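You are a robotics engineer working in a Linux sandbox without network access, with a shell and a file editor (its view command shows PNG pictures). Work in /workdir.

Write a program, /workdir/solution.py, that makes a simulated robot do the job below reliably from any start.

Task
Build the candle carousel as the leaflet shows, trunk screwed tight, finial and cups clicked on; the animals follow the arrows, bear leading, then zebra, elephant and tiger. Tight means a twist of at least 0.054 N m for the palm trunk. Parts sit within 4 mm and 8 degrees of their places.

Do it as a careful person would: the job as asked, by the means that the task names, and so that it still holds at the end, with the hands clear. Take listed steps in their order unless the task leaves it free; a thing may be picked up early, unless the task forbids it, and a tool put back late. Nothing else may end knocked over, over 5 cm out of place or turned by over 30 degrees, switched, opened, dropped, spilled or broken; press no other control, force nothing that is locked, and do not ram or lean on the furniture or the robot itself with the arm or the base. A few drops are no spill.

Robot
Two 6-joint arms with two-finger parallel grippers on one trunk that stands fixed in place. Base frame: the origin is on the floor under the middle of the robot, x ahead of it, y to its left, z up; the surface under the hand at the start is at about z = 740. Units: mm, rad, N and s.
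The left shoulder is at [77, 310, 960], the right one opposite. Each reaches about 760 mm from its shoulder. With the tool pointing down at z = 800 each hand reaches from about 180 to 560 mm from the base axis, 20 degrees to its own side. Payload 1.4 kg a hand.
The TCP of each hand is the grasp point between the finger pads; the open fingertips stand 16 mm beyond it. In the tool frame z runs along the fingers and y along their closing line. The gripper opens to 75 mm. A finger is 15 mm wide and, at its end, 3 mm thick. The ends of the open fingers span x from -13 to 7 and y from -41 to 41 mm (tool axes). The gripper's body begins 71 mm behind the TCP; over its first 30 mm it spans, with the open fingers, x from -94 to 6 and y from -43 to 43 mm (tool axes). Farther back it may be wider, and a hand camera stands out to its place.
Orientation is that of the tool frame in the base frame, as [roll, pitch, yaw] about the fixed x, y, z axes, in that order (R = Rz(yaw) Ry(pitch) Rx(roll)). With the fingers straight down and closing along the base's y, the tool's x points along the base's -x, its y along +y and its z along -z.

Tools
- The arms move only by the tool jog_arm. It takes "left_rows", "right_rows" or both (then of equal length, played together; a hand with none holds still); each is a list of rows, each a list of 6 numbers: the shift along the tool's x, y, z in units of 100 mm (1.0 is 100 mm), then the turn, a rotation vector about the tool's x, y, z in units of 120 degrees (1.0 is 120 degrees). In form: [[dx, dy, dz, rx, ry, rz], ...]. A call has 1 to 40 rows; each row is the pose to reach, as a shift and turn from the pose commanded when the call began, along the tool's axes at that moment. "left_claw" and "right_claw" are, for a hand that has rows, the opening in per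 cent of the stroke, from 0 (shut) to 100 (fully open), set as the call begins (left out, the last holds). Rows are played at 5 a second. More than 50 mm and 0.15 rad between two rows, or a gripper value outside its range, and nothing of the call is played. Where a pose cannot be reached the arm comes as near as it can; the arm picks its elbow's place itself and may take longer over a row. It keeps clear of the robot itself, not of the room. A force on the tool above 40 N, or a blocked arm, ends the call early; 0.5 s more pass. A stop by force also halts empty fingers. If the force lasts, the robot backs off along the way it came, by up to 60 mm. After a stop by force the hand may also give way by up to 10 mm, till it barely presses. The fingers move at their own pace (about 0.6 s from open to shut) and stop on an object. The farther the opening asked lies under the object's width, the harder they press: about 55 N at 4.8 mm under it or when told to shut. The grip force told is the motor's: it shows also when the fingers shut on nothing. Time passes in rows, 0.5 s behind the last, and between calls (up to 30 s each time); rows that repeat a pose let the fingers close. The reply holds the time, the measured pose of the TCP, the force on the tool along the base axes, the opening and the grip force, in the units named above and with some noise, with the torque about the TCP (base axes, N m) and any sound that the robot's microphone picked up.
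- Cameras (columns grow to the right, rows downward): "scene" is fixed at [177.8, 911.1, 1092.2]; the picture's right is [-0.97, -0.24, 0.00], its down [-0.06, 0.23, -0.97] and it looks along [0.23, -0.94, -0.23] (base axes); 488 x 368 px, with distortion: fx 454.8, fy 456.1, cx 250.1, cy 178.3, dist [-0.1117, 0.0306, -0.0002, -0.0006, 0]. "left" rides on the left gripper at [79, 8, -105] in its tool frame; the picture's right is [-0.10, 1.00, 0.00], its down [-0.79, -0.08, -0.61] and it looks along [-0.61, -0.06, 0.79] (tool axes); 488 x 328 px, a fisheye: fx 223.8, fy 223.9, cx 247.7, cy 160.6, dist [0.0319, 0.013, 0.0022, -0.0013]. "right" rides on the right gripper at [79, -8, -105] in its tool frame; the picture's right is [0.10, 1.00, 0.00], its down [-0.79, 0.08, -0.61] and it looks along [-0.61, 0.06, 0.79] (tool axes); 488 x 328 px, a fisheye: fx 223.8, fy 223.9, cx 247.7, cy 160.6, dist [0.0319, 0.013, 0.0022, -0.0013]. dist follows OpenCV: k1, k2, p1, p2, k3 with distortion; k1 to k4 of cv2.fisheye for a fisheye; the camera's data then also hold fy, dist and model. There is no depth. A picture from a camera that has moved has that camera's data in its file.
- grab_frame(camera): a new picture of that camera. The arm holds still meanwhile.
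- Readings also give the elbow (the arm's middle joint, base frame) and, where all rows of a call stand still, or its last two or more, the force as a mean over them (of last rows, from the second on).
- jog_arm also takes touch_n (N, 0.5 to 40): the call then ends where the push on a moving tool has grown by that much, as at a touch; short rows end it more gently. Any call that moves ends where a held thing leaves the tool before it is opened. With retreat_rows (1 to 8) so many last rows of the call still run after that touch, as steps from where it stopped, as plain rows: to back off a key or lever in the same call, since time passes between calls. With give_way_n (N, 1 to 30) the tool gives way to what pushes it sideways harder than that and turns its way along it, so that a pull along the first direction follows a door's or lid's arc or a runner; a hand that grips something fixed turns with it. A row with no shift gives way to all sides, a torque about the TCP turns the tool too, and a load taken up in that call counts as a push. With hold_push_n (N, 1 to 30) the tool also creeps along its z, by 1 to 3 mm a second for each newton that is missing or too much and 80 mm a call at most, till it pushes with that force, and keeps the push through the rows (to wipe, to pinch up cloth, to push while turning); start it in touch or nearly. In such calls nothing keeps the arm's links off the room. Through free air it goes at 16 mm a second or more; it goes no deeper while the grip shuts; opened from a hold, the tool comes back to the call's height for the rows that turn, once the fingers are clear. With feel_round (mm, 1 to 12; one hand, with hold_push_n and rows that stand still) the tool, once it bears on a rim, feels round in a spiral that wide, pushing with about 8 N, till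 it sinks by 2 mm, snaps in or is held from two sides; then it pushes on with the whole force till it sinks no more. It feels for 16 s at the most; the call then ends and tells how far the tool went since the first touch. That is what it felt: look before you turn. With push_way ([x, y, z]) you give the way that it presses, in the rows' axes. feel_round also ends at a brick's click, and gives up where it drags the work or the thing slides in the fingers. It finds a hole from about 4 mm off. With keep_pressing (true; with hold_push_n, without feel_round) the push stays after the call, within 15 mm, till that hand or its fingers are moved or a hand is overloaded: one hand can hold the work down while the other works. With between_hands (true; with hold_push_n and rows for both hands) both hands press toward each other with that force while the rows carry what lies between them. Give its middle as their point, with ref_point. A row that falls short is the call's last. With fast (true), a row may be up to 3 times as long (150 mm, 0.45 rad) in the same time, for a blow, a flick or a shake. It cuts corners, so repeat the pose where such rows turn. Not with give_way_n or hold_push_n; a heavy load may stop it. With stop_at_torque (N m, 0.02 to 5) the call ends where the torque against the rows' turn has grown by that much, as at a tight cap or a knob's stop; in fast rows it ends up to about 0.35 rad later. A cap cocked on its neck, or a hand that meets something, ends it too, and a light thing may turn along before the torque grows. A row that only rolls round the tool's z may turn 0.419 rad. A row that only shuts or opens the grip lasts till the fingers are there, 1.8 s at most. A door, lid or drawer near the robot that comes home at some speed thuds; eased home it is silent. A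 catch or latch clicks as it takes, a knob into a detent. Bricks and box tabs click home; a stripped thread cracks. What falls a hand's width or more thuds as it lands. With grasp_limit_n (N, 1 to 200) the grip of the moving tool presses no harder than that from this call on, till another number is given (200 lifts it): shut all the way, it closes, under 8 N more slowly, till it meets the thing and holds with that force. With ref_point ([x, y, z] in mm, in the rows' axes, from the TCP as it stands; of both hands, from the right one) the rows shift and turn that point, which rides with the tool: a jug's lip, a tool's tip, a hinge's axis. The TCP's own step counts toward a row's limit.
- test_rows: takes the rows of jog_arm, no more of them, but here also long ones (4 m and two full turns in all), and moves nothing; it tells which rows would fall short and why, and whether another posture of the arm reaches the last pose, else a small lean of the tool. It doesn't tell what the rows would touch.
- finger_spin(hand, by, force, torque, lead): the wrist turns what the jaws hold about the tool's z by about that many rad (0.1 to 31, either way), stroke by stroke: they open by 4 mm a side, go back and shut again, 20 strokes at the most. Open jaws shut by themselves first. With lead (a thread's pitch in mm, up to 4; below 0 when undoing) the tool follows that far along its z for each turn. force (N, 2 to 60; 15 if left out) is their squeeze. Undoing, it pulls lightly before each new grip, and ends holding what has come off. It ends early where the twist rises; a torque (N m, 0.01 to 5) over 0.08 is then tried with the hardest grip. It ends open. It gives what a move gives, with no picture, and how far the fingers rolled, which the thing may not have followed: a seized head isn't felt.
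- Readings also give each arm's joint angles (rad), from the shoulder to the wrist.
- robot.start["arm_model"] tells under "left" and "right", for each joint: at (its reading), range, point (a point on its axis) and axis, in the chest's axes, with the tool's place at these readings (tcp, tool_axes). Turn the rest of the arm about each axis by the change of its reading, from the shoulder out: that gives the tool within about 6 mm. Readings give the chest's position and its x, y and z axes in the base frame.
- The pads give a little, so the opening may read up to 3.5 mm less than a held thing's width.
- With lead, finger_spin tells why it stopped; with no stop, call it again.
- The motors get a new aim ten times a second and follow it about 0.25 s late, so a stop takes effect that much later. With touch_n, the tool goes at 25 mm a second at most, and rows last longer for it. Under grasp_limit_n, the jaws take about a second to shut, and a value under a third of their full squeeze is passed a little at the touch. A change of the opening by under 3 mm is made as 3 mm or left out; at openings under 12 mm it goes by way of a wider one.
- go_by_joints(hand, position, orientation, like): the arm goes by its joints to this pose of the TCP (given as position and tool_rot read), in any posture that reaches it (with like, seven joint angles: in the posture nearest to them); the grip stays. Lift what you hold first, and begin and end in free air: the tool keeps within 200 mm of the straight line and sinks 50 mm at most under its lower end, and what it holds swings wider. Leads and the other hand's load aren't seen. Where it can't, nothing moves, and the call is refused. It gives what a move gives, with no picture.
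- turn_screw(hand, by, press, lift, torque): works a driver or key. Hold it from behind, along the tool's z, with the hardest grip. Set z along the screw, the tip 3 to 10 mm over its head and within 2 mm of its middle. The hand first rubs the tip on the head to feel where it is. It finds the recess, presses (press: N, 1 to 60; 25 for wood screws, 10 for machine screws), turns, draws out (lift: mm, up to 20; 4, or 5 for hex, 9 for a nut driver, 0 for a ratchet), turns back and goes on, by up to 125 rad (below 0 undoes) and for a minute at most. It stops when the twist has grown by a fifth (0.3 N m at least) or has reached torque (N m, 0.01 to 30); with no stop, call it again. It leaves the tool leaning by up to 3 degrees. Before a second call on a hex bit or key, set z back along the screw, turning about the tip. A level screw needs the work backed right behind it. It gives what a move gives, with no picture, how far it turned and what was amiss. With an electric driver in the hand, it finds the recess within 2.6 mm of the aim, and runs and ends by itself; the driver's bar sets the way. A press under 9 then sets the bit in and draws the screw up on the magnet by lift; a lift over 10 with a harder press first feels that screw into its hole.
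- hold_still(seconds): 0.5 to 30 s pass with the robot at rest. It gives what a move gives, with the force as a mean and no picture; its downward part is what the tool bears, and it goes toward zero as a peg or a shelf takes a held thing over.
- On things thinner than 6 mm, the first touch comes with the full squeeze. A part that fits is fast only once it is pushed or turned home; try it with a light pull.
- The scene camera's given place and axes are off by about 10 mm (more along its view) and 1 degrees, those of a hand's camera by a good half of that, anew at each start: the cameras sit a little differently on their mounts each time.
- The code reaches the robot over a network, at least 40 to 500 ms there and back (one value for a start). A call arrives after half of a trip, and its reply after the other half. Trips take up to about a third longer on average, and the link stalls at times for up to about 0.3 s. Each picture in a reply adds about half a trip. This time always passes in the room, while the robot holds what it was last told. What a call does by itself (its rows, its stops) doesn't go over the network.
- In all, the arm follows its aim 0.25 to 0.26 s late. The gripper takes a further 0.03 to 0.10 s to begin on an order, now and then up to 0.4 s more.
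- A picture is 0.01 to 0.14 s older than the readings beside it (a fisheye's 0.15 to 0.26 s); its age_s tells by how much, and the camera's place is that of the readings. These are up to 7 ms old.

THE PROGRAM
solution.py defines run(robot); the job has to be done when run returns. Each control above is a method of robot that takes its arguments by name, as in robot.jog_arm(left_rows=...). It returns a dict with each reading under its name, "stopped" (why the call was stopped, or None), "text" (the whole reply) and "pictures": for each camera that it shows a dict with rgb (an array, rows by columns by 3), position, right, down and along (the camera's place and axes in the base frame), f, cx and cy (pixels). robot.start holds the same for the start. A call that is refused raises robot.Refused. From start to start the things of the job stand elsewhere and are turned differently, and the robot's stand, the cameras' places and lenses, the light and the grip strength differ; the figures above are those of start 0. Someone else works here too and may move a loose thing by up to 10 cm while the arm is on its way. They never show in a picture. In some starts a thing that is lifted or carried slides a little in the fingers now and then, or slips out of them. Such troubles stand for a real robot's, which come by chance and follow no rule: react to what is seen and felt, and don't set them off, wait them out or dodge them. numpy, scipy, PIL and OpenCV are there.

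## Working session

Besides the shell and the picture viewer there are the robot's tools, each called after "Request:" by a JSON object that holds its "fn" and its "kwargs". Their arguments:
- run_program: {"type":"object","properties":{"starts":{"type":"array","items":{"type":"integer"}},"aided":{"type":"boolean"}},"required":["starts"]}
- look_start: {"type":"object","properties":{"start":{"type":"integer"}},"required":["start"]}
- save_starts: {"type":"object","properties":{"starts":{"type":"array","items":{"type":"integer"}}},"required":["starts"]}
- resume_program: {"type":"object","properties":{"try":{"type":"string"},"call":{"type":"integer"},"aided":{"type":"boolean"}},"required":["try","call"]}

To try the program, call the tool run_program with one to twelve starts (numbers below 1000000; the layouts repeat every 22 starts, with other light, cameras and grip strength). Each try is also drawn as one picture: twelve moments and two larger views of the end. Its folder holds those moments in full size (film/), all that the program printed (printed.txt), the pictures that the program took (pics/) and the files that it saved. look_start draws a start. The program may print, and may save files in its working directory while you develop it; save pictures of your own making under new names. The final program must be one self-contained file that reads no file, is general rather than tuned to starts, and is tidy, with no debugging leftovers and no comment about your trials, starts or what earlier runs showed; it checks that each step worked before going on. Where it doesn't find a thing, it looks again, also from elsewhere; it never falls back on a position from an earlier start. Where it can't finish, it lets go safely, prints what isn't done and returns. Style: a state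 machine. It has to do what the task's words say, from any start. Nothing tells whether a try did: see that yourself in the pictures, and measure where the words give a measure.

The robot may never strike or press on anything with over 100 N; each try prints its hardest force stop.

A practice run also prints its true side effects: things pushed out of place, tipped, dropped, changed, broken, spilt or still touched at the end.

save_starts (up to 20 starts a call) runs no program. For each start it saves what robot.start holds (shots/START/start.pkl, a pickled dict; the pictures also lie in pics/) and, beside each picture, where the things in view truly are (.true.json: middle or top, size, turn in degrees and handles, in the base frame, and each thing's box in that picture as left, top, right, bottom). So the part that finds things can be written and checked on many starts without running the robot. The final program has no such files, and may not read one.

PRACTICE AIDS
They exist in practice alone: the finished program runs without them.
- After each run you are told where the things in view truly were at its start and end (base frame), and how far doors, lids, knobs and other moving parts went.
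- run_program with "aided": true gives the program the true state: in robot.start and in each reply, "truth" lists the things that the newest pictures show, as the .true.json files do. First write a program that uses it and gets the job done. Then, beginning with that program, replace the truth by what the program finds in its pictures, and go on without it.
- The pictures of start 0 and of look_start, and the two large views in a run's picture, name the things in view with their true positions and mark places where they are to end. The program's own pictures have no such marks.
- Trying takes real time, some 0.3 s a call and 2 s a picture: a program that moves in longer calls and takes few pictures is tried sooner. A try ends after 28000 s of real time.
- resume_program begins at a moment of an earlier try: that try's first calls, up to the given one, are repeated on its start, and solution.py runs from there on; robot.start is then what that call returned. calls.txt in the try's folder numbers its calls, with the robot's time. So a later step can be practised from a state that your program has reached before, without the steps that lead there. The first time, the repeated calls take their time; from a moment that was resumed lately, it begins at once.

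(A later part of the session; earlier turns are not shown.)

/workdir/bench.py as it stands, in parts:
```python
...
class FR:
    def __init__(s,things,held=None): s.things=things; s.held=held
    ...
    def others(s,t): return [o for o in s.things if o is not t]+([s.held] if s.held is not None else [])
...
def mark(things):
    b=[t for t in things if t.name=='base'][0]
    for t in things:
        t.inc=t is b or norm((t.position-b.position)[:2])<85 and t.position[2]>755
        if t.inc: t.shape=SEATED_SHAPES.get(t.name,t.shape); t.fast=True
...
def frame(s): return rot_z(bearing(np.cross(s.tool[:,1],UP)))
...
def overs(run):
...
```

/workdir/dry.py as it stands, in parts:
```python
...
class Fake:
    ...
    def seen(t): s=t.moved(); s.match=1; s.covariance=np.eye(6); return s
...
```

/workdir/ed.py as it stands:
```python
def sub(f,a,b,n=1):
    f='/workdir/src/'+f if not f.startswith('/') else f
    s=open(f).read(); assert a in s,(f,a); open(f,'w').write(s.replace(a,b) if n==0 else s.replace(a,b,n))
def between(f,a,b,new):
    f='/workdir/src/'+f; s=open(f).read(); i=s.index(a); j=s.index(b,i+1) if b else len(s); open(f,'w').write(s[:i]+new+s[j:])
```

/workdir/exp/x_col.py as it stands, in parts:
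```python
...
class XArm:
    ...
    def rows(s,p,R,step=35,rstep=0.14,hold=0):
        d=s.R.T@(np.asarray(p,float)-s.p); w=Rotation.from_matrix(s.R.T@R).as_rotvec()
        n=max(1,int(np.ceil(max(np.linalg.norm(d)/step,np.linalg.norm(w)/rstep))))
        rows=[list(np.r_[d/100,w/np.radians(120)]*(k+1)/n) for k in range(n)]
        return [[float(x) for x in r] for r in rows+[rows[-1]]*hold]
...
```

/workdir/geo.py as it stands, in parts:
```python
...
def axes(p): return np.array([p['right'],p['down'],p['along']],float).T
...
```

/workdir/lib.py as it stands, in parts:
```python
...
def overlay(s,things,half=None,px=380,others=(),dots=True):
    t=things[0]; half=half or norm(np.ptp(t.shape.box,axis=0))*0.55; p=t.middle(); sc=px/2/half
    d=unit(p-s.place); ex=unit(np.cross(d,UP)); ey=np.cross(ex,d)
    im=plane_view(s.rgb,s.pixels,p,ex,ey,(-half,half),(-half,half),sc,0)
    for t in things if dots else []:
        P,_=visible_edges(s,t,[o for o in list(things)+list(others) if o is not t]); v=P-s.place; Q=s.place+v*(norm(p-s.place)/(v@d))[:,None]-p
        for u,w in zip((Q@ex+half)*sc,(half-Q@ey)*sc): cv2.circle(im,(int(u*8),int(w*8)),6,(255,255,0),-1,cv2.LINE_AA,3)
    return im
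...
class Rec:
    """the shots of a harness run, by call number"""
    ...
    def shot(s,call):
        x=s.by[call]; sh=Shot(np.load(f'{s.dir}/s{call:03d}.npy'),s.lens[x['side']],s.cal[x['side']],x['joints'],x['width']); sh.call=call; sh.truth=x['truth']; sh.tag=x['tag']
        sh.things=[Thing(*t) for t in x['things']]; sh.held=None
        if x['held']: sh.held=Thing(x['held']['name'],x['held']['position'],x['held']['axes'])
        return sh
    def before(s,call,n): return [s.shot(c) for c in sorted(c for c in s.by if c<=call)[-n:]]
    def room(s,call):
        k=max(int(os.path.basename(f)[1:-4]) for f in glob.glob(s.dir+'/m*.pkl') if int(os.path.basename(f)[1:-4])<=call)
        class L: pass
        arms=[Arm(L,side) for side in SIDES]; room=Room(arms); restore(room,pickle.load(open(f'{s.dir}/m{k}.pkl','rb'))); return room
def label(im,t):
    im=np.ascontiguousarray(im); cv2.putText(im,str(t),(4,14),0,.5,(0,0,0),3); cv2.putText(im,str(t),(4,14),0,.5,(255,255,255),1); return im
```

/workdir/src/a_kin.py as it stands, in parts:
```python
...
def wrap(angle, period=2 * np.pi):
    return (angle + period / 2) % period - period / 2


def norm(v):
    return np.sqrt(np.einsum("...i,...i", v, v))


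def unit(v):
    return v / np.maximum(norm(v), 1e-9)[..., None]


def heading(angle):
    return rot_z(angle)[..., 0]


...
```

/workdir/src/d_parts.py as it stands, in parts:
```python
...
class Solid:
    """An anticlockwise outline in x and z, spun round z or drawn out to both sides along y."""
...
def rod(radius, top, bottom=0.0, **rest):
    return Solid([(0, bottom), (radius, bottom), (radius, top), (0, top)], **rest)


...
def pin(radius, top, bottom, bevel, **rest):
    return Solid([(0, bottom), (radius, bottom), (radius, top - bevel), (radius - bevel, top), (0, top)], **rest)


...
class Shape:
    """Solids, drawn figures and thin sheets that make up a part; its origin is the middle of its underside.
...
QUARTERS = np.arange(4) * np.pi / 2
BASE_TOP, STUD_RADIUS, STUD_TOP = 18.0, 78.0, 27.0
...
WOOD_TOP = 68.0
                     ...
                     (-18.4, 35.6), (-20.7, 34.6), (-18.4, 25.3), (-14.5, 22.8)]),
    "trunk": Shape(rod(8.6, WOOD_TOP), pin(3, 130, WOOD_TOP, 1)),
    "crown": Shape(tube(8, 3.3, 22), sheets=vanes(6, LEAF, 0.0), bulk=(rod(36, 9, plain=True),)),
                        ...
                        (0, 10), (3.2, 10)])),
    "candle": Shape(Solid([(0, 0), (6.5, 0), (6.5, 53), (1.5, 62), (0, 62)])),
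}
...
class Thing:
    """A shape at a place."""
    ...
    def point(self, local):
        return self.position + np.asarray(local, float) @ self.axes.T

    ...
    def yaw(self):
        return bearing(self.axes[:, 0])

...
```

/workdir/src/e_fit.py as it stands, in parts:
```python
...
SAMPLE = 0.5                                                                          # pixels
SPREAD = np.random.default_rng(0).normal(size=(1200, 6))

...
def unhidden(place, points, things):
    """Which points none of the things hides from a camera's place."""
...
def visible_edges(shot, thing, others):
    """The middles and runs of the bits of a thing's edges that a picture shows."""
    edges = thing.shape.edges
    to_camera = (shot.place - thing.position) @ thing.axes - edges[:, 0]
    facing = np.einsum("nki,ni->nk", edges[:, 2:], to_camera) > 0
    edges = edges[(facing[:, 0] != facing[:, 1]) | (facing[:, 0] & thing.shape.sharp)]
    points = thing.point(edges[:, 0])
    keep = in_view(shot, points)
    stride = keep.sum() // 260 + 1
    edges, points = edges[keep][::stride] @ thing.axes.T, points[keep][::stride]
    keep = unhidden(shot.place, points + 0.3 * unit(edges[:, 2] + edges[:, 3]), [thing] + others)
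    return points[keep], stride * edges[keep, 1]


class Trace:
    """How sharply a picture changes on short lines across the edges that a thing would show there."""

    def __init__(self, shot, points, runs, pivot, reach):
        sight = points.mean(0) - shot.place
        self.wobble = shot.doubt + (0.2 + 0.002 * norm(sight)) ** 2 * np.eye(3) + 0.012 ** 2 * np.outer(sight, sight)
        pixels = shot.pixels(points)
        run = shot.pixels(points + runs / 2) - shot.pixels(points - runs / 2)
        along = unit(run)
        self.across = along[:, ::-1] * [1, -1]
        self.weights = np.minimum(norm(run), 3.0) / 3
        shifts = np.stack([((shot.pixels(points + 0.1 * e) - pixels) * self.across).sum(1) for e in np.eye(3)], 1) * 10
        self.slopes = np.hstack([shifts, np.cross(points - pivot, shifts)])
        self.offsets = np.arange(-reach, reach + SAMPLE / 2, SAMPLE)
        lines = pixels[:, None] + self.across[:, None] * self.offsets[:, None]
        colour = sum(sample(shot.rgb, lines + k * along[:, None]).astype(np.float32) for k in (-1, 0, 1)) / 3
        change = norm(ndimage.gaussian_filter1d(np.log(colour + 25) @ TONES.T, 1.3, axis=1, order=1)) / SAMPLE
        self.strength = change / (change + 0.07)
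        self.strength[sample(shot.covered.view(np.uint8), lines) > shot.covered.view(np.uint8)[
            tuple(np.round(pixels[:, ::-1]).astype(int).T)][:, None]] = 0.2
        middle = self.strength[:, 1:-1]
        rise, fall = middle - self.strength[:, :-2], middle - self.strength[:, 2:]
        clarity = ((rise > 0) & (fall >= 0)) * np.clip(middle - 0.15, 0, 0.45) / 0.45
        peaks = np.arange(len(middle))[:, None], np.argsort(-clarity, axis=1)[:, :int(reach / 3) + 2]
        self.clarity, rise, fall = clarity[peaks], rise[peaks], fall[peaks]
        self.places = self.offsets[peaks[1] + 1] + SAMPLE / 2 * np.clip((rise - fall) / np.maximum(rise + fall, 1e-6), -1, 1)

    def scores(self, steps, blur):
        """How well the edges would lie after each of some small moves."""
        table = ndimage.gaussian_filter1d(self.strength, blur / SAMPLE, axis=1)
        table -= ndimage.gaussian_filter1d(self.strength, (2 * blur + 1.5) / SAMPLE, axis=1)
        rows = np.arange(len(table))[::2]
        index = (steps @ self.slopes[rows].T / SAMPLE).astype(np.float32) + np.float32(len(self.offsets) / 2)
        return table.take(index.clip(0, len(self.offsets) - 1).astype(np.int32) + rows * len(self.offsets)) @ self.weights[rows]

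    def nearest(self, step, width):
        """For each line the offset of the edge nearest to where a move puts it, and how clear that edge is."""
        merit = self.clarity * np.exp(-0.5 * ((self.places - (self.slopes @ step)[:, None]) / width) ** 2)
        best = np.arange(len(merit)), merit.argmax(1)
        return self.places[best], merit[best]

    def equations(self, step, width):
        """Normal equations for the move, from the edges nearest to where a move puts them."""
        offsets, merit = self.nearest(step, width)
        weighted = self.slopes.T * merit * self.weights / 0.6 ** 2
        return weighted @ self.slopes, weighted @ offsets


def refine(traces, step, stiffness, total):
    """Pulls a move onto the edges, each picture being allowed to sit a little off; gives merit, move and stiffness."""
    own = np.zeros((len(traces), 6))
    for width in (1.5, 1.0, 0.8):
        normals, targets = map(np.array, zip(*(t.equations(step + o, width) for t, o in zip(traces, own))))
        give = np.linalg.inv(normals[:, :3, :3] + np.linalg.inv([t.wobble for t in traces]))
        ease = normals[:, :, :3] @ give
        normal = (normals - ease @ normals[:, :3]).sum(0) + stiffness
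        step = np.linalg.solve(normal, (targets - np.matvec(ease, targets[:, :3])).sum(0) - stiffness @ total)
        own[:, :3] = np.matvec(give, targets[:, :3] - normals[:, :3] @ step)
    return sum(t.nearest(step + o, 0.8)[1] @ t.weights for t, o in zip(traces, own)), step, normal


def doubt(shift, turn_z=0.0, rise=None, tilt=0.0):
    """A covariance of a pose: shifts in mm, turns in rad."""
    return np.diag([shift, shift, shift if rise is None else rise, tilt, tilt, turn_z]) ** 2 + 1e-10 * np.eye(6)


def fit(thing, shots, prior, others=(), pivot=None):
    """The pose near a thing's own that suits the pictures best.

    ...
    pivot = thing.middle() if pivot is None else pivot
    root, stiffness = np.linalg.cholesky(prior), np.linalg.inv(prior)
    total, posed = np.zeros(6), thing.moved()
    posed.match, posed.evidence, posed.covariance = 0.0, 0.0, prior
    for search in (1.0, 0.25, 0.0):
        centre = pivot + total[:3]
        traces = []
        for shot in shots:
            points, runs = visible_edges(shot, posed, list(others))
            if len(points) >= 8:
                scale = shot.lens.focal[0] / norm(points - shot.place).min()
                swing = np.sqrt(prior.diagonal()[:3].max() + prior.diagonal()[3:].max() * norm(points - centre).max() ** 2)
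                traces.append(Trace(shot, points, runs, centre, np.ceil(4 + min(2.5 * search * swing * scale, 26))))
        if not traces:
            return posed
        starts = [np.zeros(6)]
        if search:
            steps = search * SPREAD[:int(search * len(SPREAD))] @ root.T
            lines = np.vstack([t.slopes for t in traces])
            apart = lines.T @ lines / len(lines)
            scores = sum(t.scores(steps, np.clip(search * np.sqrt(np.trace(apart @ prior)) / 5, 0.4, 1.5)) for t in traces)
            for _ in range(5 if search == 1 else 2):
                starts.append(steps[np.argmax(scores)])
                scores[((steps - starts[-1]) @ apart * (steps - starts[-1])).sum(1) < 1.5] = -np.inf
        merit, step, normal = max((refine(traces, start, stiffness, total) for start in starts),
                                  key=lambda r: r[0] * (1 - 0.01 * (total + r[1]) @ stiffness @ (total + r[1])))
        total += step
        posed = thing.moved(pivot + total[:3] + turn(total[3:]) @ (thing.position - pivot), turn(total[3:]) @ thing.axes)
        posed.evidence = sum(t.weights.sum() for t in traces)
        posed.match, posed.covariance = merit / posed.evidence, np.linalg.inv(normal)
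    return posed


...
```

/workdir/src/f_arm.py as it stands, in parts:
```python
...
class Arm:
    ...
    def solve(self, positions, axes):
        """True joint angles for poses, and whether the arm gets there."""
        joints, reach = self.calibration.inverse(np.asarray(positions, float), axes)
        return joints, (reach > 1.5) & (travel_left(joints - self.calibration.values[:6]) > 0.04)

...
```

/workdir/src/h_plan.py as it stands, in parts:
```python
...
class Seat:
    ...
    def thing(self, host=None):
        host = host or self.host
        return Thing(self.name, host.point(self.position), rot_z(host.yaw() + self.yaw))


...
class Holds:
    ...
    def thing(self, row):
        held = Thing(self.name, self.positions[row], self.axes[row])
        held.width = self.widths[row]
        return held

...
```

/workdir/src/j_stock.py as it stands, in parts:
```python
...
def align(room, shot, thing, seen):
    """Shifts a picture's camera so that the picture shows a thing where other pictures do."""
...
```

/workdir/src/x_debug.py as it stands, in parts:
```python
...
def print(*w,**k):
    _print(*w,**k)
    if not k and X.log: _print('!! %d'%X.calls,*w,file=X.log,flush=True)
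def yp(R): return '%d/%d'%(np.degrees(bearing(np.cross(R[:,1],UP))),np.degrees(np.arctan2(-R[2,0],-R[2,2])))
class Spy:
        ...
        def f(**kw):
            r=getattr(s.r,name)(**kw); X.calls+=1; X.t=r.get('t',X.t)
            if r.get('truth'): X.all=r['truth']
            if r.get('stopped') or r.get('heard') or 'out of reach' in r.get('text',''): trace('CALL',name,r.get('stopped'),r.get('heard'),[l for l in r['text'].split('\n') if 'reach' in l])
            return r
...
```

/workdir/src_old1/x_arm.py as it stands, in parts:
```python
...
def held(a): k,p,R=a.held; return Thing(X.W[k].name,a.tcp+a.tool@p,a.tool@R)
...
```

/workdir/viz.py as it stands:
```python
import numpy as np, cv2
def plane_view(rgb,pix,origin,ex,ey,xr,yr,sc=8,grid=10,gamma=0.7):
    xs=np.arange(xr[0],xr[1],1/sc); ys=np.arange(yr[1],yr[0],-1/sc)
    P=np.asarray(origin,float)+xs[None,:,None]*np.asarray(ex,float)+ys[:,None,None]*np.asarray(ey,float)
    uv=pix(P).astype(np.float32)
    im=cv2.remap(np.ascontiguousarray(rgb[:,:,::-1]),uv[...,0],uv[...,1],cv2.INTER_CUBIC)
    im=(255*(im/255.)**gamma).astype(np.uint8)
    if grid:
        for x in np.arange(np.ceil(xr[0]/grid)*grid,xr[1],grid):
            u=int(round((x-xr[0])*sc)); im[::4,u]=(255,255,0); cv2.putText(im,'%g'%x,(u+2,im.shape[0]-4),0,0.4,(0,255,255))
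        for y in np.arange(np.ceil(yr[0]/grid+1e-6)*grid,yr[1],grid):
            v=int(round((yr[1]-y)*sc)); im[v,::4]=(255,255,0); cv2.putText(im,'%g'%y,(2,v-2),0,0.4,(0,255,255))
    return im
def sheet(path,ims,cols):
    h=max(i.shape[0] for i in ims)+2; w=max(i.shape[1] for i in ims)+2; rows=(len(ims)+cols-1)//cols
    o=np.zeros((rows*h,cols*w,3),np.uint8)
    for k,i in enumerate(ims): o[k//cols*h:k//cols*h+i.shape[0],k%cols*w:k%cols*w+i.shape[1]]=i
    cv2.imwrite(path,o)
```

```bash
cd /workdir; export OMP_NUM_THREADS=1; python3 - <<'E'
from ed import *
sub('e_fit.py','''    """The middles and runs of the bits of a thing's edges that a picture shows."""''','''    """The middles and runs of the bits of a thing's edges that a picture shows, and for its outline the way outward."""''')
sub('e_fit.py','''    edges = edges[(facing[:, 0] != facing[:, 1]) | (facing[:, 0] & thing.shape.sharp)]
''','''    rim = facing[:, 0] != facing[:, 1]
    edges, rim = (rows[rim | (facing[:, 0] & thing.shape.sharp)] for rows in (edges, rim))
''')
sub('e_fit.py','''    edges, points = edges[keep][::stride] @ thing.axes.T, points[keep][::stride]
    keep = unhidden(shot.place, points + 0.3 * unit(edges[:, 2] + edges[:, 3]), [thing] + others)
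    return points[keep], stride * edges[keep, 1]
''','''    edges, points, rim = edges[keep][::stride] @ thing.axes.T, points[keep][::stride], rim[keep][::stride]
    outward = unit(edges[:, 2] + edges[:, 3])
    keep = unhidden(shot.place, points + 0.3 * outward, [thing] + others)
    return points[keep], stride * edges[keep, 1], (outward * rim[:, None])[keep]
''')
sub('e_fit.py','''    def __init__(self, shot, points, runs, pivot, reach):
        sight = points.mean(0) - shot.place
        self.wobble = shot.doubt + (0.2 + 0.002 * norm(sight)) ** 2 * np.eye(3) + 0.012 ** 2 * np.outer(sight, sight)
''','''    def __init__(self, shot, points, runs, outward, pivot, reach):
        sight = points.mean(0) - shot.place
        self.wobble = linalg.block_diag(shot.doubt + (0.2 + 0.002 * norm(sight)) ** 2 * np.eye(3) + 0.012 ** 2 * np.outer(sight, sight),
                                        SWELL ** 2)
        self.scale = shot.lens.focal[0] / norm(sight)  # DBG
''')
sub('e_fit.py','''        self.slopes = np.hstack([shifts, np.cross(points - pivot, shifts)])
''','''        self.slopes = np.c_[shifts, np.cross(points - pivot, shifts), np.sign((shifts * outward).sum(1))]
''')
sub('e_fit.py','''steps @ self.slopes[rows].T / SAMPLE''','''steps @ self.slopes[rows, :6].T / SAMPLE''')
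between('e_fit.py','def refine(','def doubt(','''def refine(traces, step, stiffness, total):
    """Pulls a move onto the edges; gives merit, move and stiffness.

    Each picture may sit a little off, and may show the outline a little swollen or shrunk.
    """
    free, moves = [0, 1, 2, 6], np.zeros((len(traces), 7))
    moves[:, :6] = step
    for width in (1.5, 1.0, 0.8):
        normals, targets = map(np.array, zip(*(t.equations(move, width) for t, move in zip(traces, moves))))
        give = np.linalg.inv(normals[:, free][..., free] + np.linalg.inv([t.wobble for t in traces]))
        ease = normals[:, :6, free] @ give
        normal = (normals[:, :6, :6] - ease @ normals[:, free, :6]).sum(0) + stiffness
        step = np.linalg.solve(normal, (targets[:, :6] - np.matvec(ease, targets[:, free])).sum(0) - stiffness @ total)
        moves[:] = np.r_[step, 0]
        moves[:, free] += np.matvec(give, targets[:, free] - normals[:, free, :6] @ step)
    refine.fat = np.mean([m[6] / t.scale for m, t in zip(moves, traces)])  # DBG
    return sum(t.nearest(move, 0.8)[1] @ t.weights for t, move in zip(traces, moves)), step, normal


''')
sub('e_fit.py','''            points, runs = visible_edges(shot, posed, list(others))''','''            points, runs, outward = visible_edges(shot, posed, list(others))''')
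sub('e_fit.py','''Trace(shot, points, runs, centre,''','''Trace(shot, points, runs, outward, centre,''')
sub('e_fit.py','''lines = np.vstack([t.slopes for t in traces])''','''lines = np.vstack([t.slopes[:, :6] for t in traces])''')
sub('e_fit.py','''        posed.match, posed.covariance = merit / posed.evidence, np.linalg.inv(normal)
''','''        posed.match, posed.covariance = merit / posed.evidence, np.linalg.inv(normal)
        posed.fat = refine.fat  # DBG
''')
sub('e_fit.py','''SPREAD =''','''SWELL = 0.4                                                                           # pixels
SPREAD =''')
sub('/workdir/lib.py','P,_=visible_edges','P,_,_=visible_edges')
E
grep -n "visible_edges\|def unit" -A1 src/*.py | head -20; python3 bench.py A B | grep -v "^048_start71.*fan"
```

```text
src/a_kin.py:53:def unit(v):
src/a_kin.py-54-    return v / np.maximum(norm(v), 1e-9)[..., None]
--
src/e_fit.py:39:def visible_edges(shot, thing, others):
src/e_fit.py-40-    """The middles and runs of the bits of a thing's edges that a picture shows, and for its outline the way outward."""
--
src/e_fit.py:142:            points, runs, outward = visible_edges(shot, posed, list(others))
src/e_fit.py-143-            if len(points) >= 8:
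== A
048_start71 104 turntable 1/34 [-6.1  1.   0.6] 0.84
none 048_start71 277 elephant
048_start71 345 trunk -40/49 [ 3.7 -1.1  1.2] 0.64
048_start71 490 crown 19/34 [-3.5  3.1 -0.2] 0.82
none 048_start74 250 elephant
048_start79 105 turntable -8/24 [-4.1  0.3  1. ] 0.82
048_start79 220 elephant 6/49 [-4.6  1.4  1.3] 0.76
048_start79 239 elephant 154/5 [3.9 1.8 1.2] 0.78
none 048_start83 91 collar
none 048_start83 212 collar
none 048_start83 335 collar
052_start79 111 turntable -8/24 [-4.2 -0.3  0.7] 0.88
052_start79 248 elephant 5/49 [-5.4  1.1  1. ] 0.77
052_start79 272 elephant 154/5 [4.8 1.8 1.3] 0.8
collar                 n 12 mean [-0.47  1.89 -0.66  0.83 -0.15] rms [1.23 2.08 0.82] max [2.6 4.8 1.9]
ALL                    n115 mean [-0.81  0.34  0.43  0.78 -0.19] rms [2.3  1.75 0.92] max [6.1 5.5 3.5]
turntable              n 15 mean [-1.22  0.34  0.83  0.82 -0.22] rms [2.59 0.62 1.01] max [6.1 1.  1.8]
bear                   n 14 mean [-0.93  2.04  0.23  0.68 -0.28] rms [1.49 2.44 1.02] max [3.3 4.3 3.5]
zebra                  n 10 mean [-0.49  1.18  0.76  0.69 -0.15] rms [1.64 2.15 1.26] max [3.2 4.5 3.3]
elephant               n 10 mean [ 0.7   0.8   1.26  0.75 -0.22] rms [3.13 1.5  1.26] max [5.4 2.2 1.5]
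tiger                  n  7 mean [-0.5  -1.38  0.89  0.69 -0.21] rms [1.38 1.59 0.96] max [3.3 2.6 1.5]
trunk                  n  6 mean [ 1.59 -0.33  1.28  0.73 -0.17] rms [1.96 2.35 1.24] max [3.7 4.8 1.5]
crown                  n  6 mean [-1.64  1.07 -0.01  0.83 -0.12] rms [2.03 2.75 0.32] max [3.5 5.5 0.7]
fan                    n 19 mean [-3.74 -0.22 -0.41  0.81 -0.24] rms [3.55 0.45 0.56] max [4.8 1.  1.1]
finial lying           n  7 mean [-0.44  1.27  0.54  0.81 -0.1 ] rms [0.89 1.19 0.53] max [1.7 1.9 0.9]
cup                    n  7 mean [ 0.12  0.69 -0.18  0.68 -0.18] rms [1.21 2.08 0.49] max [2.1 2.8 0.9]
zebra lying            n  1 mean [-2.46 -0.42  1.39  0.74  0.11] rms [2.46 0.42 1.39] max [2.5 0.4 1.4]
candle                 n  1 mean [ 3.25 -1.81  0.74  0.91 -0.46] rms [3.25 1.81 0.74] max [3.3 1.8 0.7]
== B
collar                 n 14 mean [ 0.98  0.79 -0.49  0.81  0.02] rms [3.55 1.99 3.51] max [9.2 3.9 9.1]
ALL                    n118 mean [-0.18 -0.13  0.73  0.75 -0.07] rms [2.83 1.76 1.76] max [9.2 4.4 9.1]
before                 n118 mean [-0.1  -0.5   0.23  0.    0.  ] rms [2.37 1.8  1.95] max [ 7.8  4.9 16. ]
turntable              n 15 mean [-1.51 -0.28  1.17  0.8  -0.2 ] rms [2.45 0.69 1.5 ] max [5.4 1.7 3.7]
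bear                   n 14 mean [-0.19  1.21  0.42  0.67 -0.08] rms [1.7  2.2  0.79] max [4.5 3.5 2.1]
zebra                  n 11 mean [-0.35  0.45  1.14  0.72  0.02] rms [2.38 2.   1.91] max [5.8 3.8 4. ]
elephant               n 11 mean [ 1.    0.61  1.16  0.76 -0.02] rms [3.37 1.57 1.29] max [5.7 2.9 2.3]
tiger                  n  7 mean [-0.01 -1.69  1.33  0.71 -0.11] rms [0.98 1.97 1.28] max [1.9 3.4 1.9]
trunk                  n  6 mean [ 1.41  0.07  1.78  0.79 -0.36] rms [2.51 1.16 1.61] max [4.5 1.9 2.2]
crown                  n  6 mean [-1.41  1.16 -0.    0.67 -0.33] rms [1.85 2.28 0.46] max [3.5 4.4 0.8]
fan                    n 19 mean [-3.05 -1.27 -0.33  0.7  -0.04] rms [4.19 1.41 1.47] max [7.9 2.1 5.3]
finial                 n  7 mean [ 0.57  0.05  1.01  0.79 -0.01] rms [1.49 0.96 1.16] max [3.3 1.4 2. ]
cup                    n  7 mean [2.04 0.39 1.29 0.76 0.11] rms [2.24 2.6  1.36] max [3.3 4.3 2. ]
candle                 n  1 mean [-0.31 -2.46  0.99  0.91 -0.66] rms [0.31 2.46 0.99] max [0.3 2.5 1. ]
```

```bash
cd /workdir; export OMP_NUM_THREADS=1; python3 - <<'E'
from ed import *
sub('d_parts.py','Solid([(0, 0), (6.5, 0), (6.5, 53), (1.5, 62), (0, 62)])','Solid([(0, 0), (5.3, 0), (6.3, 1.5), (6.3, 54), (1.8, 62), (0, 62)])')
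sub('d_parts.py','rod(8.6, WOOD_TOP)','rod(8.5, WOOD_TOP)')
E
python3 bench.py C | tail -26; cat > b2.py <<'E'
from bench import *
ims=[]
STUD=Shape(pin(3,STUD_TOP,BASE_TOP,0.8))
for call,name,ypp,res,own,W in overs('052_start79'):
    if name!='cup': continue
    s=own[-1]; T=s.things; mark(T); room=FR(T,s.held)
    host=[t for t in T if t.name=='base'][0]; seen=sight(room,host,own)
    P=seen.point(STUD_RADIUS*heading(QUARTERS+np.pi/4)); p=P[norm((P-s.held.position)[:,:2]).argmin()]
    st=Thing('stud',p,shape=STUD); f=fit(st,own,doubt(1.5,0,.3),room.others(host))
    print(call,res,'stud shift',((f.position-p)@frame(s)).round(2),round(f.match,2),round(f.evidence),np.sqrt(np.diag(f.covariance))[:3].round(2),np.sqrt(np.diag(seen.covariance)).round(3),'yaw err',wrap(seen.yaw()-np.radians([t['yaw'] for t in s.truth if t['name']=='carousel base'][0]),np.pi/2)*57.3)
    for w in W: align(room,w,host,seen)
    if call in(727,746,998,1017):
        st2=Thing('stud',p+[0,0,0],shape=Shape(pin(3,STUD_TOP,BASE_TOP,0.8))); st2.middle=lambda p=p:p+[0,0,35]
        for x in own+W: ims.append(label(overlay(x,[st2,s.held],half=28,px=280,others=[t for t in T if t is not host]),x.call))
sheet('v/a.png',ims,5)
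E
python3 b2.py
```

```text
052_start79 539 r crown     10/20    host [-3.2  1.6  0.6] held [-2.1  1.3 -0.1] rel [ 1.1 -0.3 -0.7] IN
052_start79 598 r fan       10/25    host [-3.3  1.9  0.1] held [-2.8  1.3  0.5] rel [ 0.5 -0.6  0.4] IN
052_start79 663 l finial    -50/86   host [-3.2 -2.   0.5] held [-2.3 -4.1  1.7] rel [ 0.8 -2.2  1.2] IN
052_start79 727 l cup       -49/60   host [-1.5 -1.9  0.4] held [-1.7 -1.3  0.4] rel [-0.2  0.5  0. ] MISS
052_start79 746 l cup       -20/60   host [-2.3 -1.4  0.8] held [-1.8 -1.3  2.4] rel [0.5 0.1 1.7] MISS
052_start79 765 l cup       -20/63   host [-2.2 -1.   0.4] held [-2.  -1.5  0.6] rel [ 0.2 -0.5  0.2] MISS
052_start79 781 l cup       -20/62   host [-2.9 -0.9  0.2] held [-2.1 -0.5  0.6] rel [0.8 0.4 0.4] IN
052_start79 843 r cup       39/54    host [-3.3  2.4 -0.1] held [nan nan nan] rel [nan nan nan] IN
052_start79 935 r cup       120/-33  host [3.6 3.5 0.2] held [nan nan nan] rel [nan nan nan] IN
052_start79 998 r cup       -101/-25 host [ 1.9 -3.2  0.1] held [nan nan nan] rel [nan nan nan] MISS
052_start79 1017 r cup       -101/-24 host [ 2.1 -2.9 -0.1] held [nan nan nan] rel [nan nan nan] MISS
052_start79 1036 r cup       -99/-26  host [ 1.8 -2.3 -0.1] held [nan nan nan] rel [nan nan nan] IN
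052_start79 1100 l candle    -49/55   host [-1.3 -1.6  0.4] held [12.3 -3.7  2. ] rel [13.6 -2.2  1.5] IN
collar                 n  2 mean [ 0.92 -1.05 -0.56] rms [0.92 1.05 0.82] max [1.  1.1 1.2]
ALL                    n 19 mean [ 0.23 -0.58  0.21] rms [3.17 1.09 0.82] max [13.6  2.2  1.7]
turntable              n  2 mean [ 0.03 -0.62  0.37] rms [0.14 1.24 0.41] max [0.2 1.7 0.5]
bear                   n  1 mean [-0.58 -0.75 -0.09] rms [0.58 0.75 0.09] max [0.6 0.8 0.1]
zebra                  n  2 mean [-0.14  1.04  0.65] rms [0.21 1.05 0.72] max [0.3 1.2 1. ]
elephant               n  1 mean [ 0.23 -0.9   0.79] rms [0.23 0.9  0.79] max [0.2 0.9 0.8]
tiger                  n  1 mean [-0.15 -0.2   0.21] rms [0.15 0.2  0.21] max [0.1 0.2 0.2]
trunk                  n  2 mean [ 0.05 -1.25 -1.03] rms [0.17 1.25 1.04] max [0.2 1.3 1.2]
crown                  n  1 mean [ 1.09 -0.32 -0.66] rms [1.09 0.32 0.66] max [1.1 0.3 0.7]
fan                    n  1 mean [ 0.53 -0.58  0.4 ] rms [0.53 0.58 0.4 ] max [0.5 0.6 0.4]
finial                 n  1 mean [ 0.84 -2.17  1.19] rms [0.84 2.17 1.19] max [0.8 2.2 1.2]
cup                    n  4 mean [0.36 0.25 0.29] rms [0.5  0.41 0.87] max [0.8 0.5 1.7]
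candle                 n  1 mean [13.61 -2.16  1.52] rms [13.61  2.16  1.52] max [13.6  2.2  1.5]
727 MISS stud shift [ 1.14 -0.04  0.26] 0.76 60 [0.53 0.65 0.25] [0.63 0.73 0.37 0.   0.   0.  ] yaw err -0.2487743017359465
746 MISS stud shift [-0.16  0.14  0.13] 0.81 63 [0.72 0.41 0.24] [0.79 0.54 0.36 0.   0.   0.  ] yaw err -0.3319246305444326
765 MISS stud shift [0.25 0.24 0.2 ] 0.76 63 [0.73 0.41 0.24] [0.79 0.53 0.35 0.   0.   0.  ] yaw err -0.2440913262469926
781 IN stud shift [ 0.38 -0.22  0.32] 0.74 64 [0.73 0.41 0.24] [0.8  0.54 0.34 0.   0.   0.  ] yaw err -0.41877302777446956
843 IN stud shift [0.71 0.08 0.11] 0.77 61 [0.55 0.53 0.26] [0.68 0.58 0.39 0.   0.   0.  ] yaw err -0.17308437175641458
935 IN stud shift [ 0.3  -0.65  0.02] 0.84 14 [1.   0.69 0.29] [0.41 0.42 0.47 0.   0.   0.  ] yaw err -0.37254457943632335
998 MISS stud shift [ 0. -0. -0.] 0.0 3 [1.5 1.5 0.3] [0.41 0.41 0.54 0.   0.   0.01] yaw err -1.6799127539493537
1017 MISS stud shift [0. 0. 0.] 0.0 6 [1.5 1.5 0.3] [0.41 0.41 0.54 0.   0.   0.03] yaw err -1.8750063341811065
1036 IN stud shift [0. 0. 0.] 0.0 7 [1.5 1.5 0.3] [0.41 0.4  0.54 0.   0.   0.03] yaw err -1.8995106319022794
```

View /workdir/v/a.png

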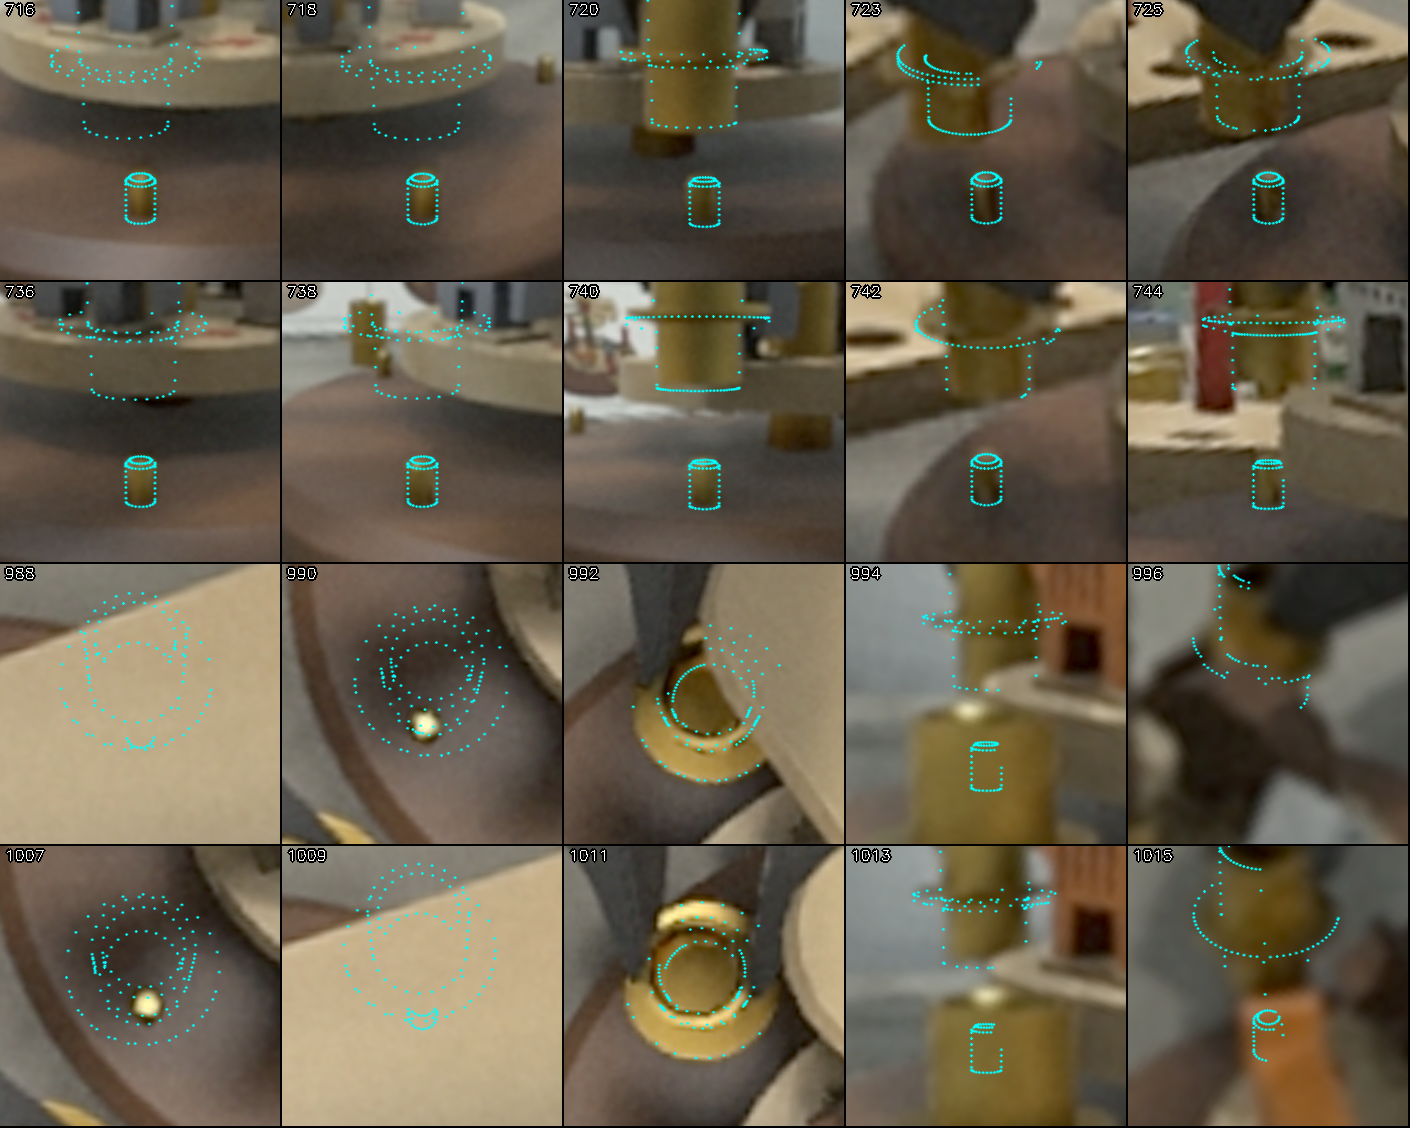

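```bash
cd /workdir; export OMP_NUM_THREADS=1; sed -n 1,200p runs/052_start74/log.txt | tail -62 | head -34 | cut -c1-330; python3 - <<'E'
from lib import *
R=Rec('052_start74')
for s in R.before(175,7): print(s.call,s.side,s.tcp,yp(s.tool),s.place,s.true_joints)
E
```

```text
  90 sight base [ 432.2 -115.6  740.1] moved [-0.1  0.2  0.1] [-0.  0. -0.] 0.76 438.73
  90 aligned left [-0.   0.6  0.6] 0.76 112.23
  90 aligned left [-0.6  1.9  0.2] 0.76 148.12
  90 in hand 18.60 [ 1.1  0.3 -1.4] [-0.3  5.4  0.1] 0.80 views 2 total [-0.4  0.8 -1.3] 2.74
  96 peck collar 29/12 [0. 0. 0.] [-0.4  0.8  2.8] to [ 0.6  0.8 -9.5] [-1.3 -0.4  0.1] IN
  97 lowered to 0.15 [-0.3  0.   2.1]
99 t152 cpu28 VERIFY collar
  105 sight base [ 432.2 -115.4  740.4] moved [0.  0.2 0.4] [-0.   0.   0.2] 0.72 466.28
  105 on seat collar [ 0.5 -0.   0.2] [ 0.6 -1.  -0. ] 0.84 evidence 137.43
105 t157 cpu28 PLAN turntable
  105 plan turntable [ 531.2 -310.4  740.1] 1.39 start 0.98 right 0/25 [10.6  0.  29.7] -> [ 432.2 -115.4  774.1]
105 t157 cpu32 PICK turntable
  112 sight turntable [ 531.5 -309.9  740.2] moved [0.3 0.5 0.1] [ 0. -0. -0.] 0.84 695.44
  116 gripped turntable [ 0.3  0.3 -0.4] 19.10 [ 0.8 -1.   0.9] 3/25
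  118 in hand 19.10 [-0.4  0.4 -0.5] [-0.4 -0.1 -0.4] 0.82 views 0 total [-0.4  0.4 -0.5] -0.06
118 t174 cpu33 INSERT turntable
  130 watched from 225.95 [-0.8  0.6  0.3] elev 4.03
  130 watched from 227.83 [-0.3  0.9 -0.1] elev 13.94
  130 sight base [ 432.2 -116.   740.3] moved [-0.  -0.6  0.2] [0.  0.  0.2] 0.64 205.55
  130 aligned left [ 0.4 -0.   1.1] 0.79 85.69
  130 aligned left [-2.3 -0.2  0.4] 0.72 100.05
  130 in hand 19.10 [-0.3  0.1  0.5] [-0.1  0.1  0. ] 0.81 views 2 total [-0.6  0.6 -0. ] 0.00
  136 peck turntable 61/25 [0. 0. 0.] [-0.6 -0.5  0.7] to [  0.3  -0.2 -10.7] [-0.2  0.1 -0.9] IN
  137 lowered to 0.34 [ 0.  -0.6  2.3]
139 t206 cpu34 VERIFY turntable
  145 sight base [ 432.1 -115.3  740.4] moved [-0.1  0.7  0.3] [ 0.   0.  -0.3] 0.76 352.92
  145 on seat turntable [-0.3 -0.5  0.9] [0.1 0.  0. ] 0.84 evidence 696.72
145 t211 cpu34 PLAN bear
  145 plan bear [518.8 174.9 740. ] 15.42 start 1.98 right 180/45 [17.  0. 24.] -> [ 398.  -103.7  778.1]
145 t211 cpu34 PICK bear
  151 sight bear [516.1 173.5 740.5] moved [-2.7 -1.3  0.6] [ 0.  -0.   0.2] 0.57 276.61
  157 gripped bear [1.1 1.4 4.7] 11.40 [-0.   0.4  0.2] 60/45
  159 in hand 11.40 [ 1.2 -0.8 -4.1] [3.7 7.2 0.2] 0.57 views 0 total [ 1.2 -0.8 -4.1] 7.17
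159 t227 cpu35 INSERT bear
151 right [517.9  169.52 802.64] 60/44 [465.07  60.57 818.36] [ 0.77  1.27 -0.89 -1.14  0.2   0.19]
159 right [515.42 170.56 801.73] 60/45 [462.99  61.3  816.68] [ 0.78  1.25 -0.85 -1.17  0.2   0.19]
161 right [ 441.12 -119.86  861.79] 73/52 [ 415.18 -239.16  860.16] [ 0.23  0.38  0.48 -1.4   0.79  0.8 ]
163 right [356.04 -95.99 858.95] 74/52 [ 330.58 -215.4   858.23] [ 0.38  0.14  0.83 -1.61  0.71  0.64]
165 right [ 399.56 -106.61  830.37] 74/53 [ 373.78 -225.94  828.32] [ 0.3   0.34  0.71 -1.65  0.76  0.72]
167 left [342.09 -45.76 873.25] -57/54 [271.48  74.59 875.49] [-0.91  0.32  0.66 -1.95  0.07 -0.28]
169 left [ 263.31 -117.1   890.99] 15/54 [ 127.48 -149.12  890.49] [-1.31  0.62 -0.03 -0.85  0.94  1.58]
```

```bash
cd /workdir; grep -h "CALL" runs/052_start74/log.txt | cut -c1-600; grep -h "CALL" runs/048*/log.txt runs/052_start79/log.txt | grep -v snap | cut -c1-300 | sed 's/^ *[0-9]* //' | sort | uniq -c | sort -rn | head -30; sed -n 165,175p runs/052_start74/calls.txt; tail -32 runs/052_start74/log.txt | head -12 | cut -c1-200
```

```text
  170 CALL jog_arm None None ["left hand out of reach, approached as far as the arm can: row 3 (row 3: the arm would meet the robot's body; short by 6.0 mm and 0.035 rad)"]
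      1 CALL jog_arm stopped in row 5 (right hand): the held thing left the tool; the commanded pose is now the measured one None []
165 236.3 s grab_frame
166 240.3 s jog_arm
167 240.4 s grab_frame
168 243.8 s jog_arm
169 243.9 s grab_frame
170 245.4 s jog_arm
171 246.5 s hold_still
172 253.2 s hold_still
173 260.2 s hold_still
174 267.1 s hold_still
175 273.8 s hold_still
  151 sight bear [516.1 173.5 740.5] moved [-2.7 -1.3  0.6] [ 0.  -0.   0.2] 0.57 276.61
  157 gripped bear [1.1 1.4 4.7] 11.40 [-0.   0.4  0.2] 60/45
  159 in hand 11.40 [ 1.2 -0.8 -4.1] [3.7 7.2 0.2] 0.57 views 0 total [ 1.2 -0.8 -4.1] 7.17
159 t227 cpu35 INSERT bear
  170 CALL jog_arm None None ["left hand out of reach, approached as far as the arm can: row 3 (row 3: the arm would meet the robot's body; short by 6.0 mm and 0.035 rad)"]
!! 170 insert: the left hand fell short
170 t245 cpu35 RECOVER bear
!! 171 recover: no way for the right hand
171 t246 cpu41 RECOVER bear
!! 172 recover: no way for the right hand
172 t253 cpu47 RECOVER bear
!! 173 recover: no way for the right hand
```

```bash
cd /workdir; cat dry.py
```

```text
# kinematic dry run of the whole state machine, vision stubbed
import lib,sys,time,pickle,traceback
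from lib import *
import i6
G=lib.__dict__
_bs=Route.by_search
class Fake:
    class Refused(Exception): pass
    def __init__(s): s.q={}; s.w={k:75. for k in SIDES}; s.calls=0; s.rows=0; s.looks=0; s.B=None
    def reply(s):
        r=dict(t=1,stopped=None,text='',heard='snap' if s.state=='click' else None)
        for side in SIDES:
            j=s.q[side]; way=1 if side=='right' else -1
            r[side+'_joint angles']=[way*j[0],j[1],0,j[2]+np.pi/2,j[3]+np.pi/2,-way*j[4]+np.pi/2,-way*j[5]]; r[side+'_width']=s.w[side]; r[side+'_contact_force']=[0,0,0]
        return r
def run_layout(k,verbose=False):
    room=i6.world(k); room.clutter=room.clutter[0]; F=Fake(); F.state=''
    for a in room.arms: F.q[a.side]=a.joints
    F.start=F.reply(); B=Builder(F); out=[]; W=[]; NS=[]; t0=time.time()
    B.room.things,B.room.clutter=room.things,room.clutter
    for a,b in zip(B.room.arms,room.arms): a.calibration.values=b.calibration.values; a.locate(); a.goal=a.tcp,a.tool
    def follow(a,path,push=0.,learn=True):
        a.goal=a.calibration.forward(path[-1]); q=a.calibration.motor_joints(path[-1]); a.joints=a.aim=F.q[a.side]=q; a.play=0; a.locate(); F.calls+=1; F.rows+=len(path)
        if F.state=='click' and push: B.link.clicks+=1
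        g,l=B.room.gaps(a,np.array(path),a.width,None,more=B.room.other_arm(a))
        g=g[:,(2*len(FINGER_BALLS) if F.state in('click','screw','tow') else 0):]
        if g.min()<0 and F.state!='tow':
            i,b=np.unravel_index(g.argmin(),g.shape); b+=len(l)-g.shape[1]; hb=hand_balls(a.side,a.width); p,R=a.calibration.forward(path[i]); P=p+R@hb[min(b,len(hb)-1),:3]
            near=min(B.room.things+[B.room.clutter],key=lambda t:t.distance(P[None],99)[0])
            out.append('<gap%.0f b%d row%d/%d %s %s %s>'%(g.min(),b,i,len(path),F.state,'.'.join(f.name for f in traceback.extract_stack()[-4:-1]),getattr(near,'name','clutter')))
    def grip(a,o): a.width=F.w[a.side]=max(o,B.held.width-1 if o==0 else 0); F.calls+=1
    def look(a):
        F.calls+=1; F.looks+=1
        class S: covered=False; place=a.tcp+a.tool@MOUNT[a.side][0]
        return S
    Arm.follow=follow; Arm.grip=grip; Arm.look=look; Arm.relax=lambda a:None; Arm.anchor=lambda a:None; F.hold_still=lambda **k:F.reply()
    Hand.look_in_hand=lambda *a:None; G['align']=lambda *a:None; G['hand_mask']=lambda *a:False; G['best_fit']=lambda g,*a:g[0][0]
    def seen(t): s=t.moved(); s.match=1; s.covariance=np.eye(6); return s
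    G['fit']=lambda t,*a:seen(t)
    G['sight']=lambda room,t,shots:seen(t); G['sight_on_seat']=lambda room,p,seat,shots:(p,True); G['follow_turntable']=lambda *a:-3.
    def tr(*w):
        if verbose: print('   ',*[('%.2f'%x if isinstance(x,float) else x) for x in w])
        if w[0]=='plan': out.append('%s%s%.0f/%.0f%s'%(w[1][:3],w[6][0].upper(),w[5],w[3],'r' if isinstance(w[-1],tuple) else ''))
        if w[0]=='fetch': out.append('FETCH:%s%s%.0f(w%d h%.0f)'%(w[1][:3],w[6][0].upper(),w[5],w[8],w[10]))
        if w[0]=='grip plan': out.append('[%s%.0f]'%(w[3][0],w[2]))
        if w[0]=='watched from': W.append((w[1],w[4],np.degrees(np.arccos(abs(w[2][1])))))
        if w[0]=='towed': out.append('TOW%s %.1f'%(w[2][:2].astype(int),w[3]))
        if w[0]=='peck' and w[1] in('cup','candle'): out.append('(%s)'%w[2])
    def pr(*w):
        m='***'+' '.join(map(str,w))+'***'
        if m not in out[-6:]: out.append(m)
    G['trace']=tr; G['print']=pr
    def bs(r):
        t=time.time(); c=_bs(r); NS.append(time.time()-t); return c
    Route.by_search=bs
    def spy(n):
        f=getattr(B,n)
        def g(): F.state=n; return f()
        g.__name__=n; setattr(B,n,g)
    for n in 'choose plan pick set_down insert verify look_again click screw tow search find_carousel recover inspect finish'.split(): spy(n)
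    B.survey=B.choose
    try: B.run()
    except Exception: out.append(traceback.format_exc())
    out.append('| watch n%d %s search n%d max%.0fs'%(len(W),np.percentile(W,[10,50,90],0).T.astype(int).tolist(),len(NS),max(NS+[0])))
    sys.stdout.write('L%d %.0fs c%d r%d p%d %s\n'%(k,time.time()-t0,F.calls,F.rows,F.looks,' '.join(out))); sys.stdout.flush()
    return B
print=__builtins__.print if hasattr(__builtins__,'print') else __builtins__['print']
if __name__=='__main__':
    for k in sys.argv[1:]: run_layout(int(k.rstrip('v')),k.endswith('v'))
```

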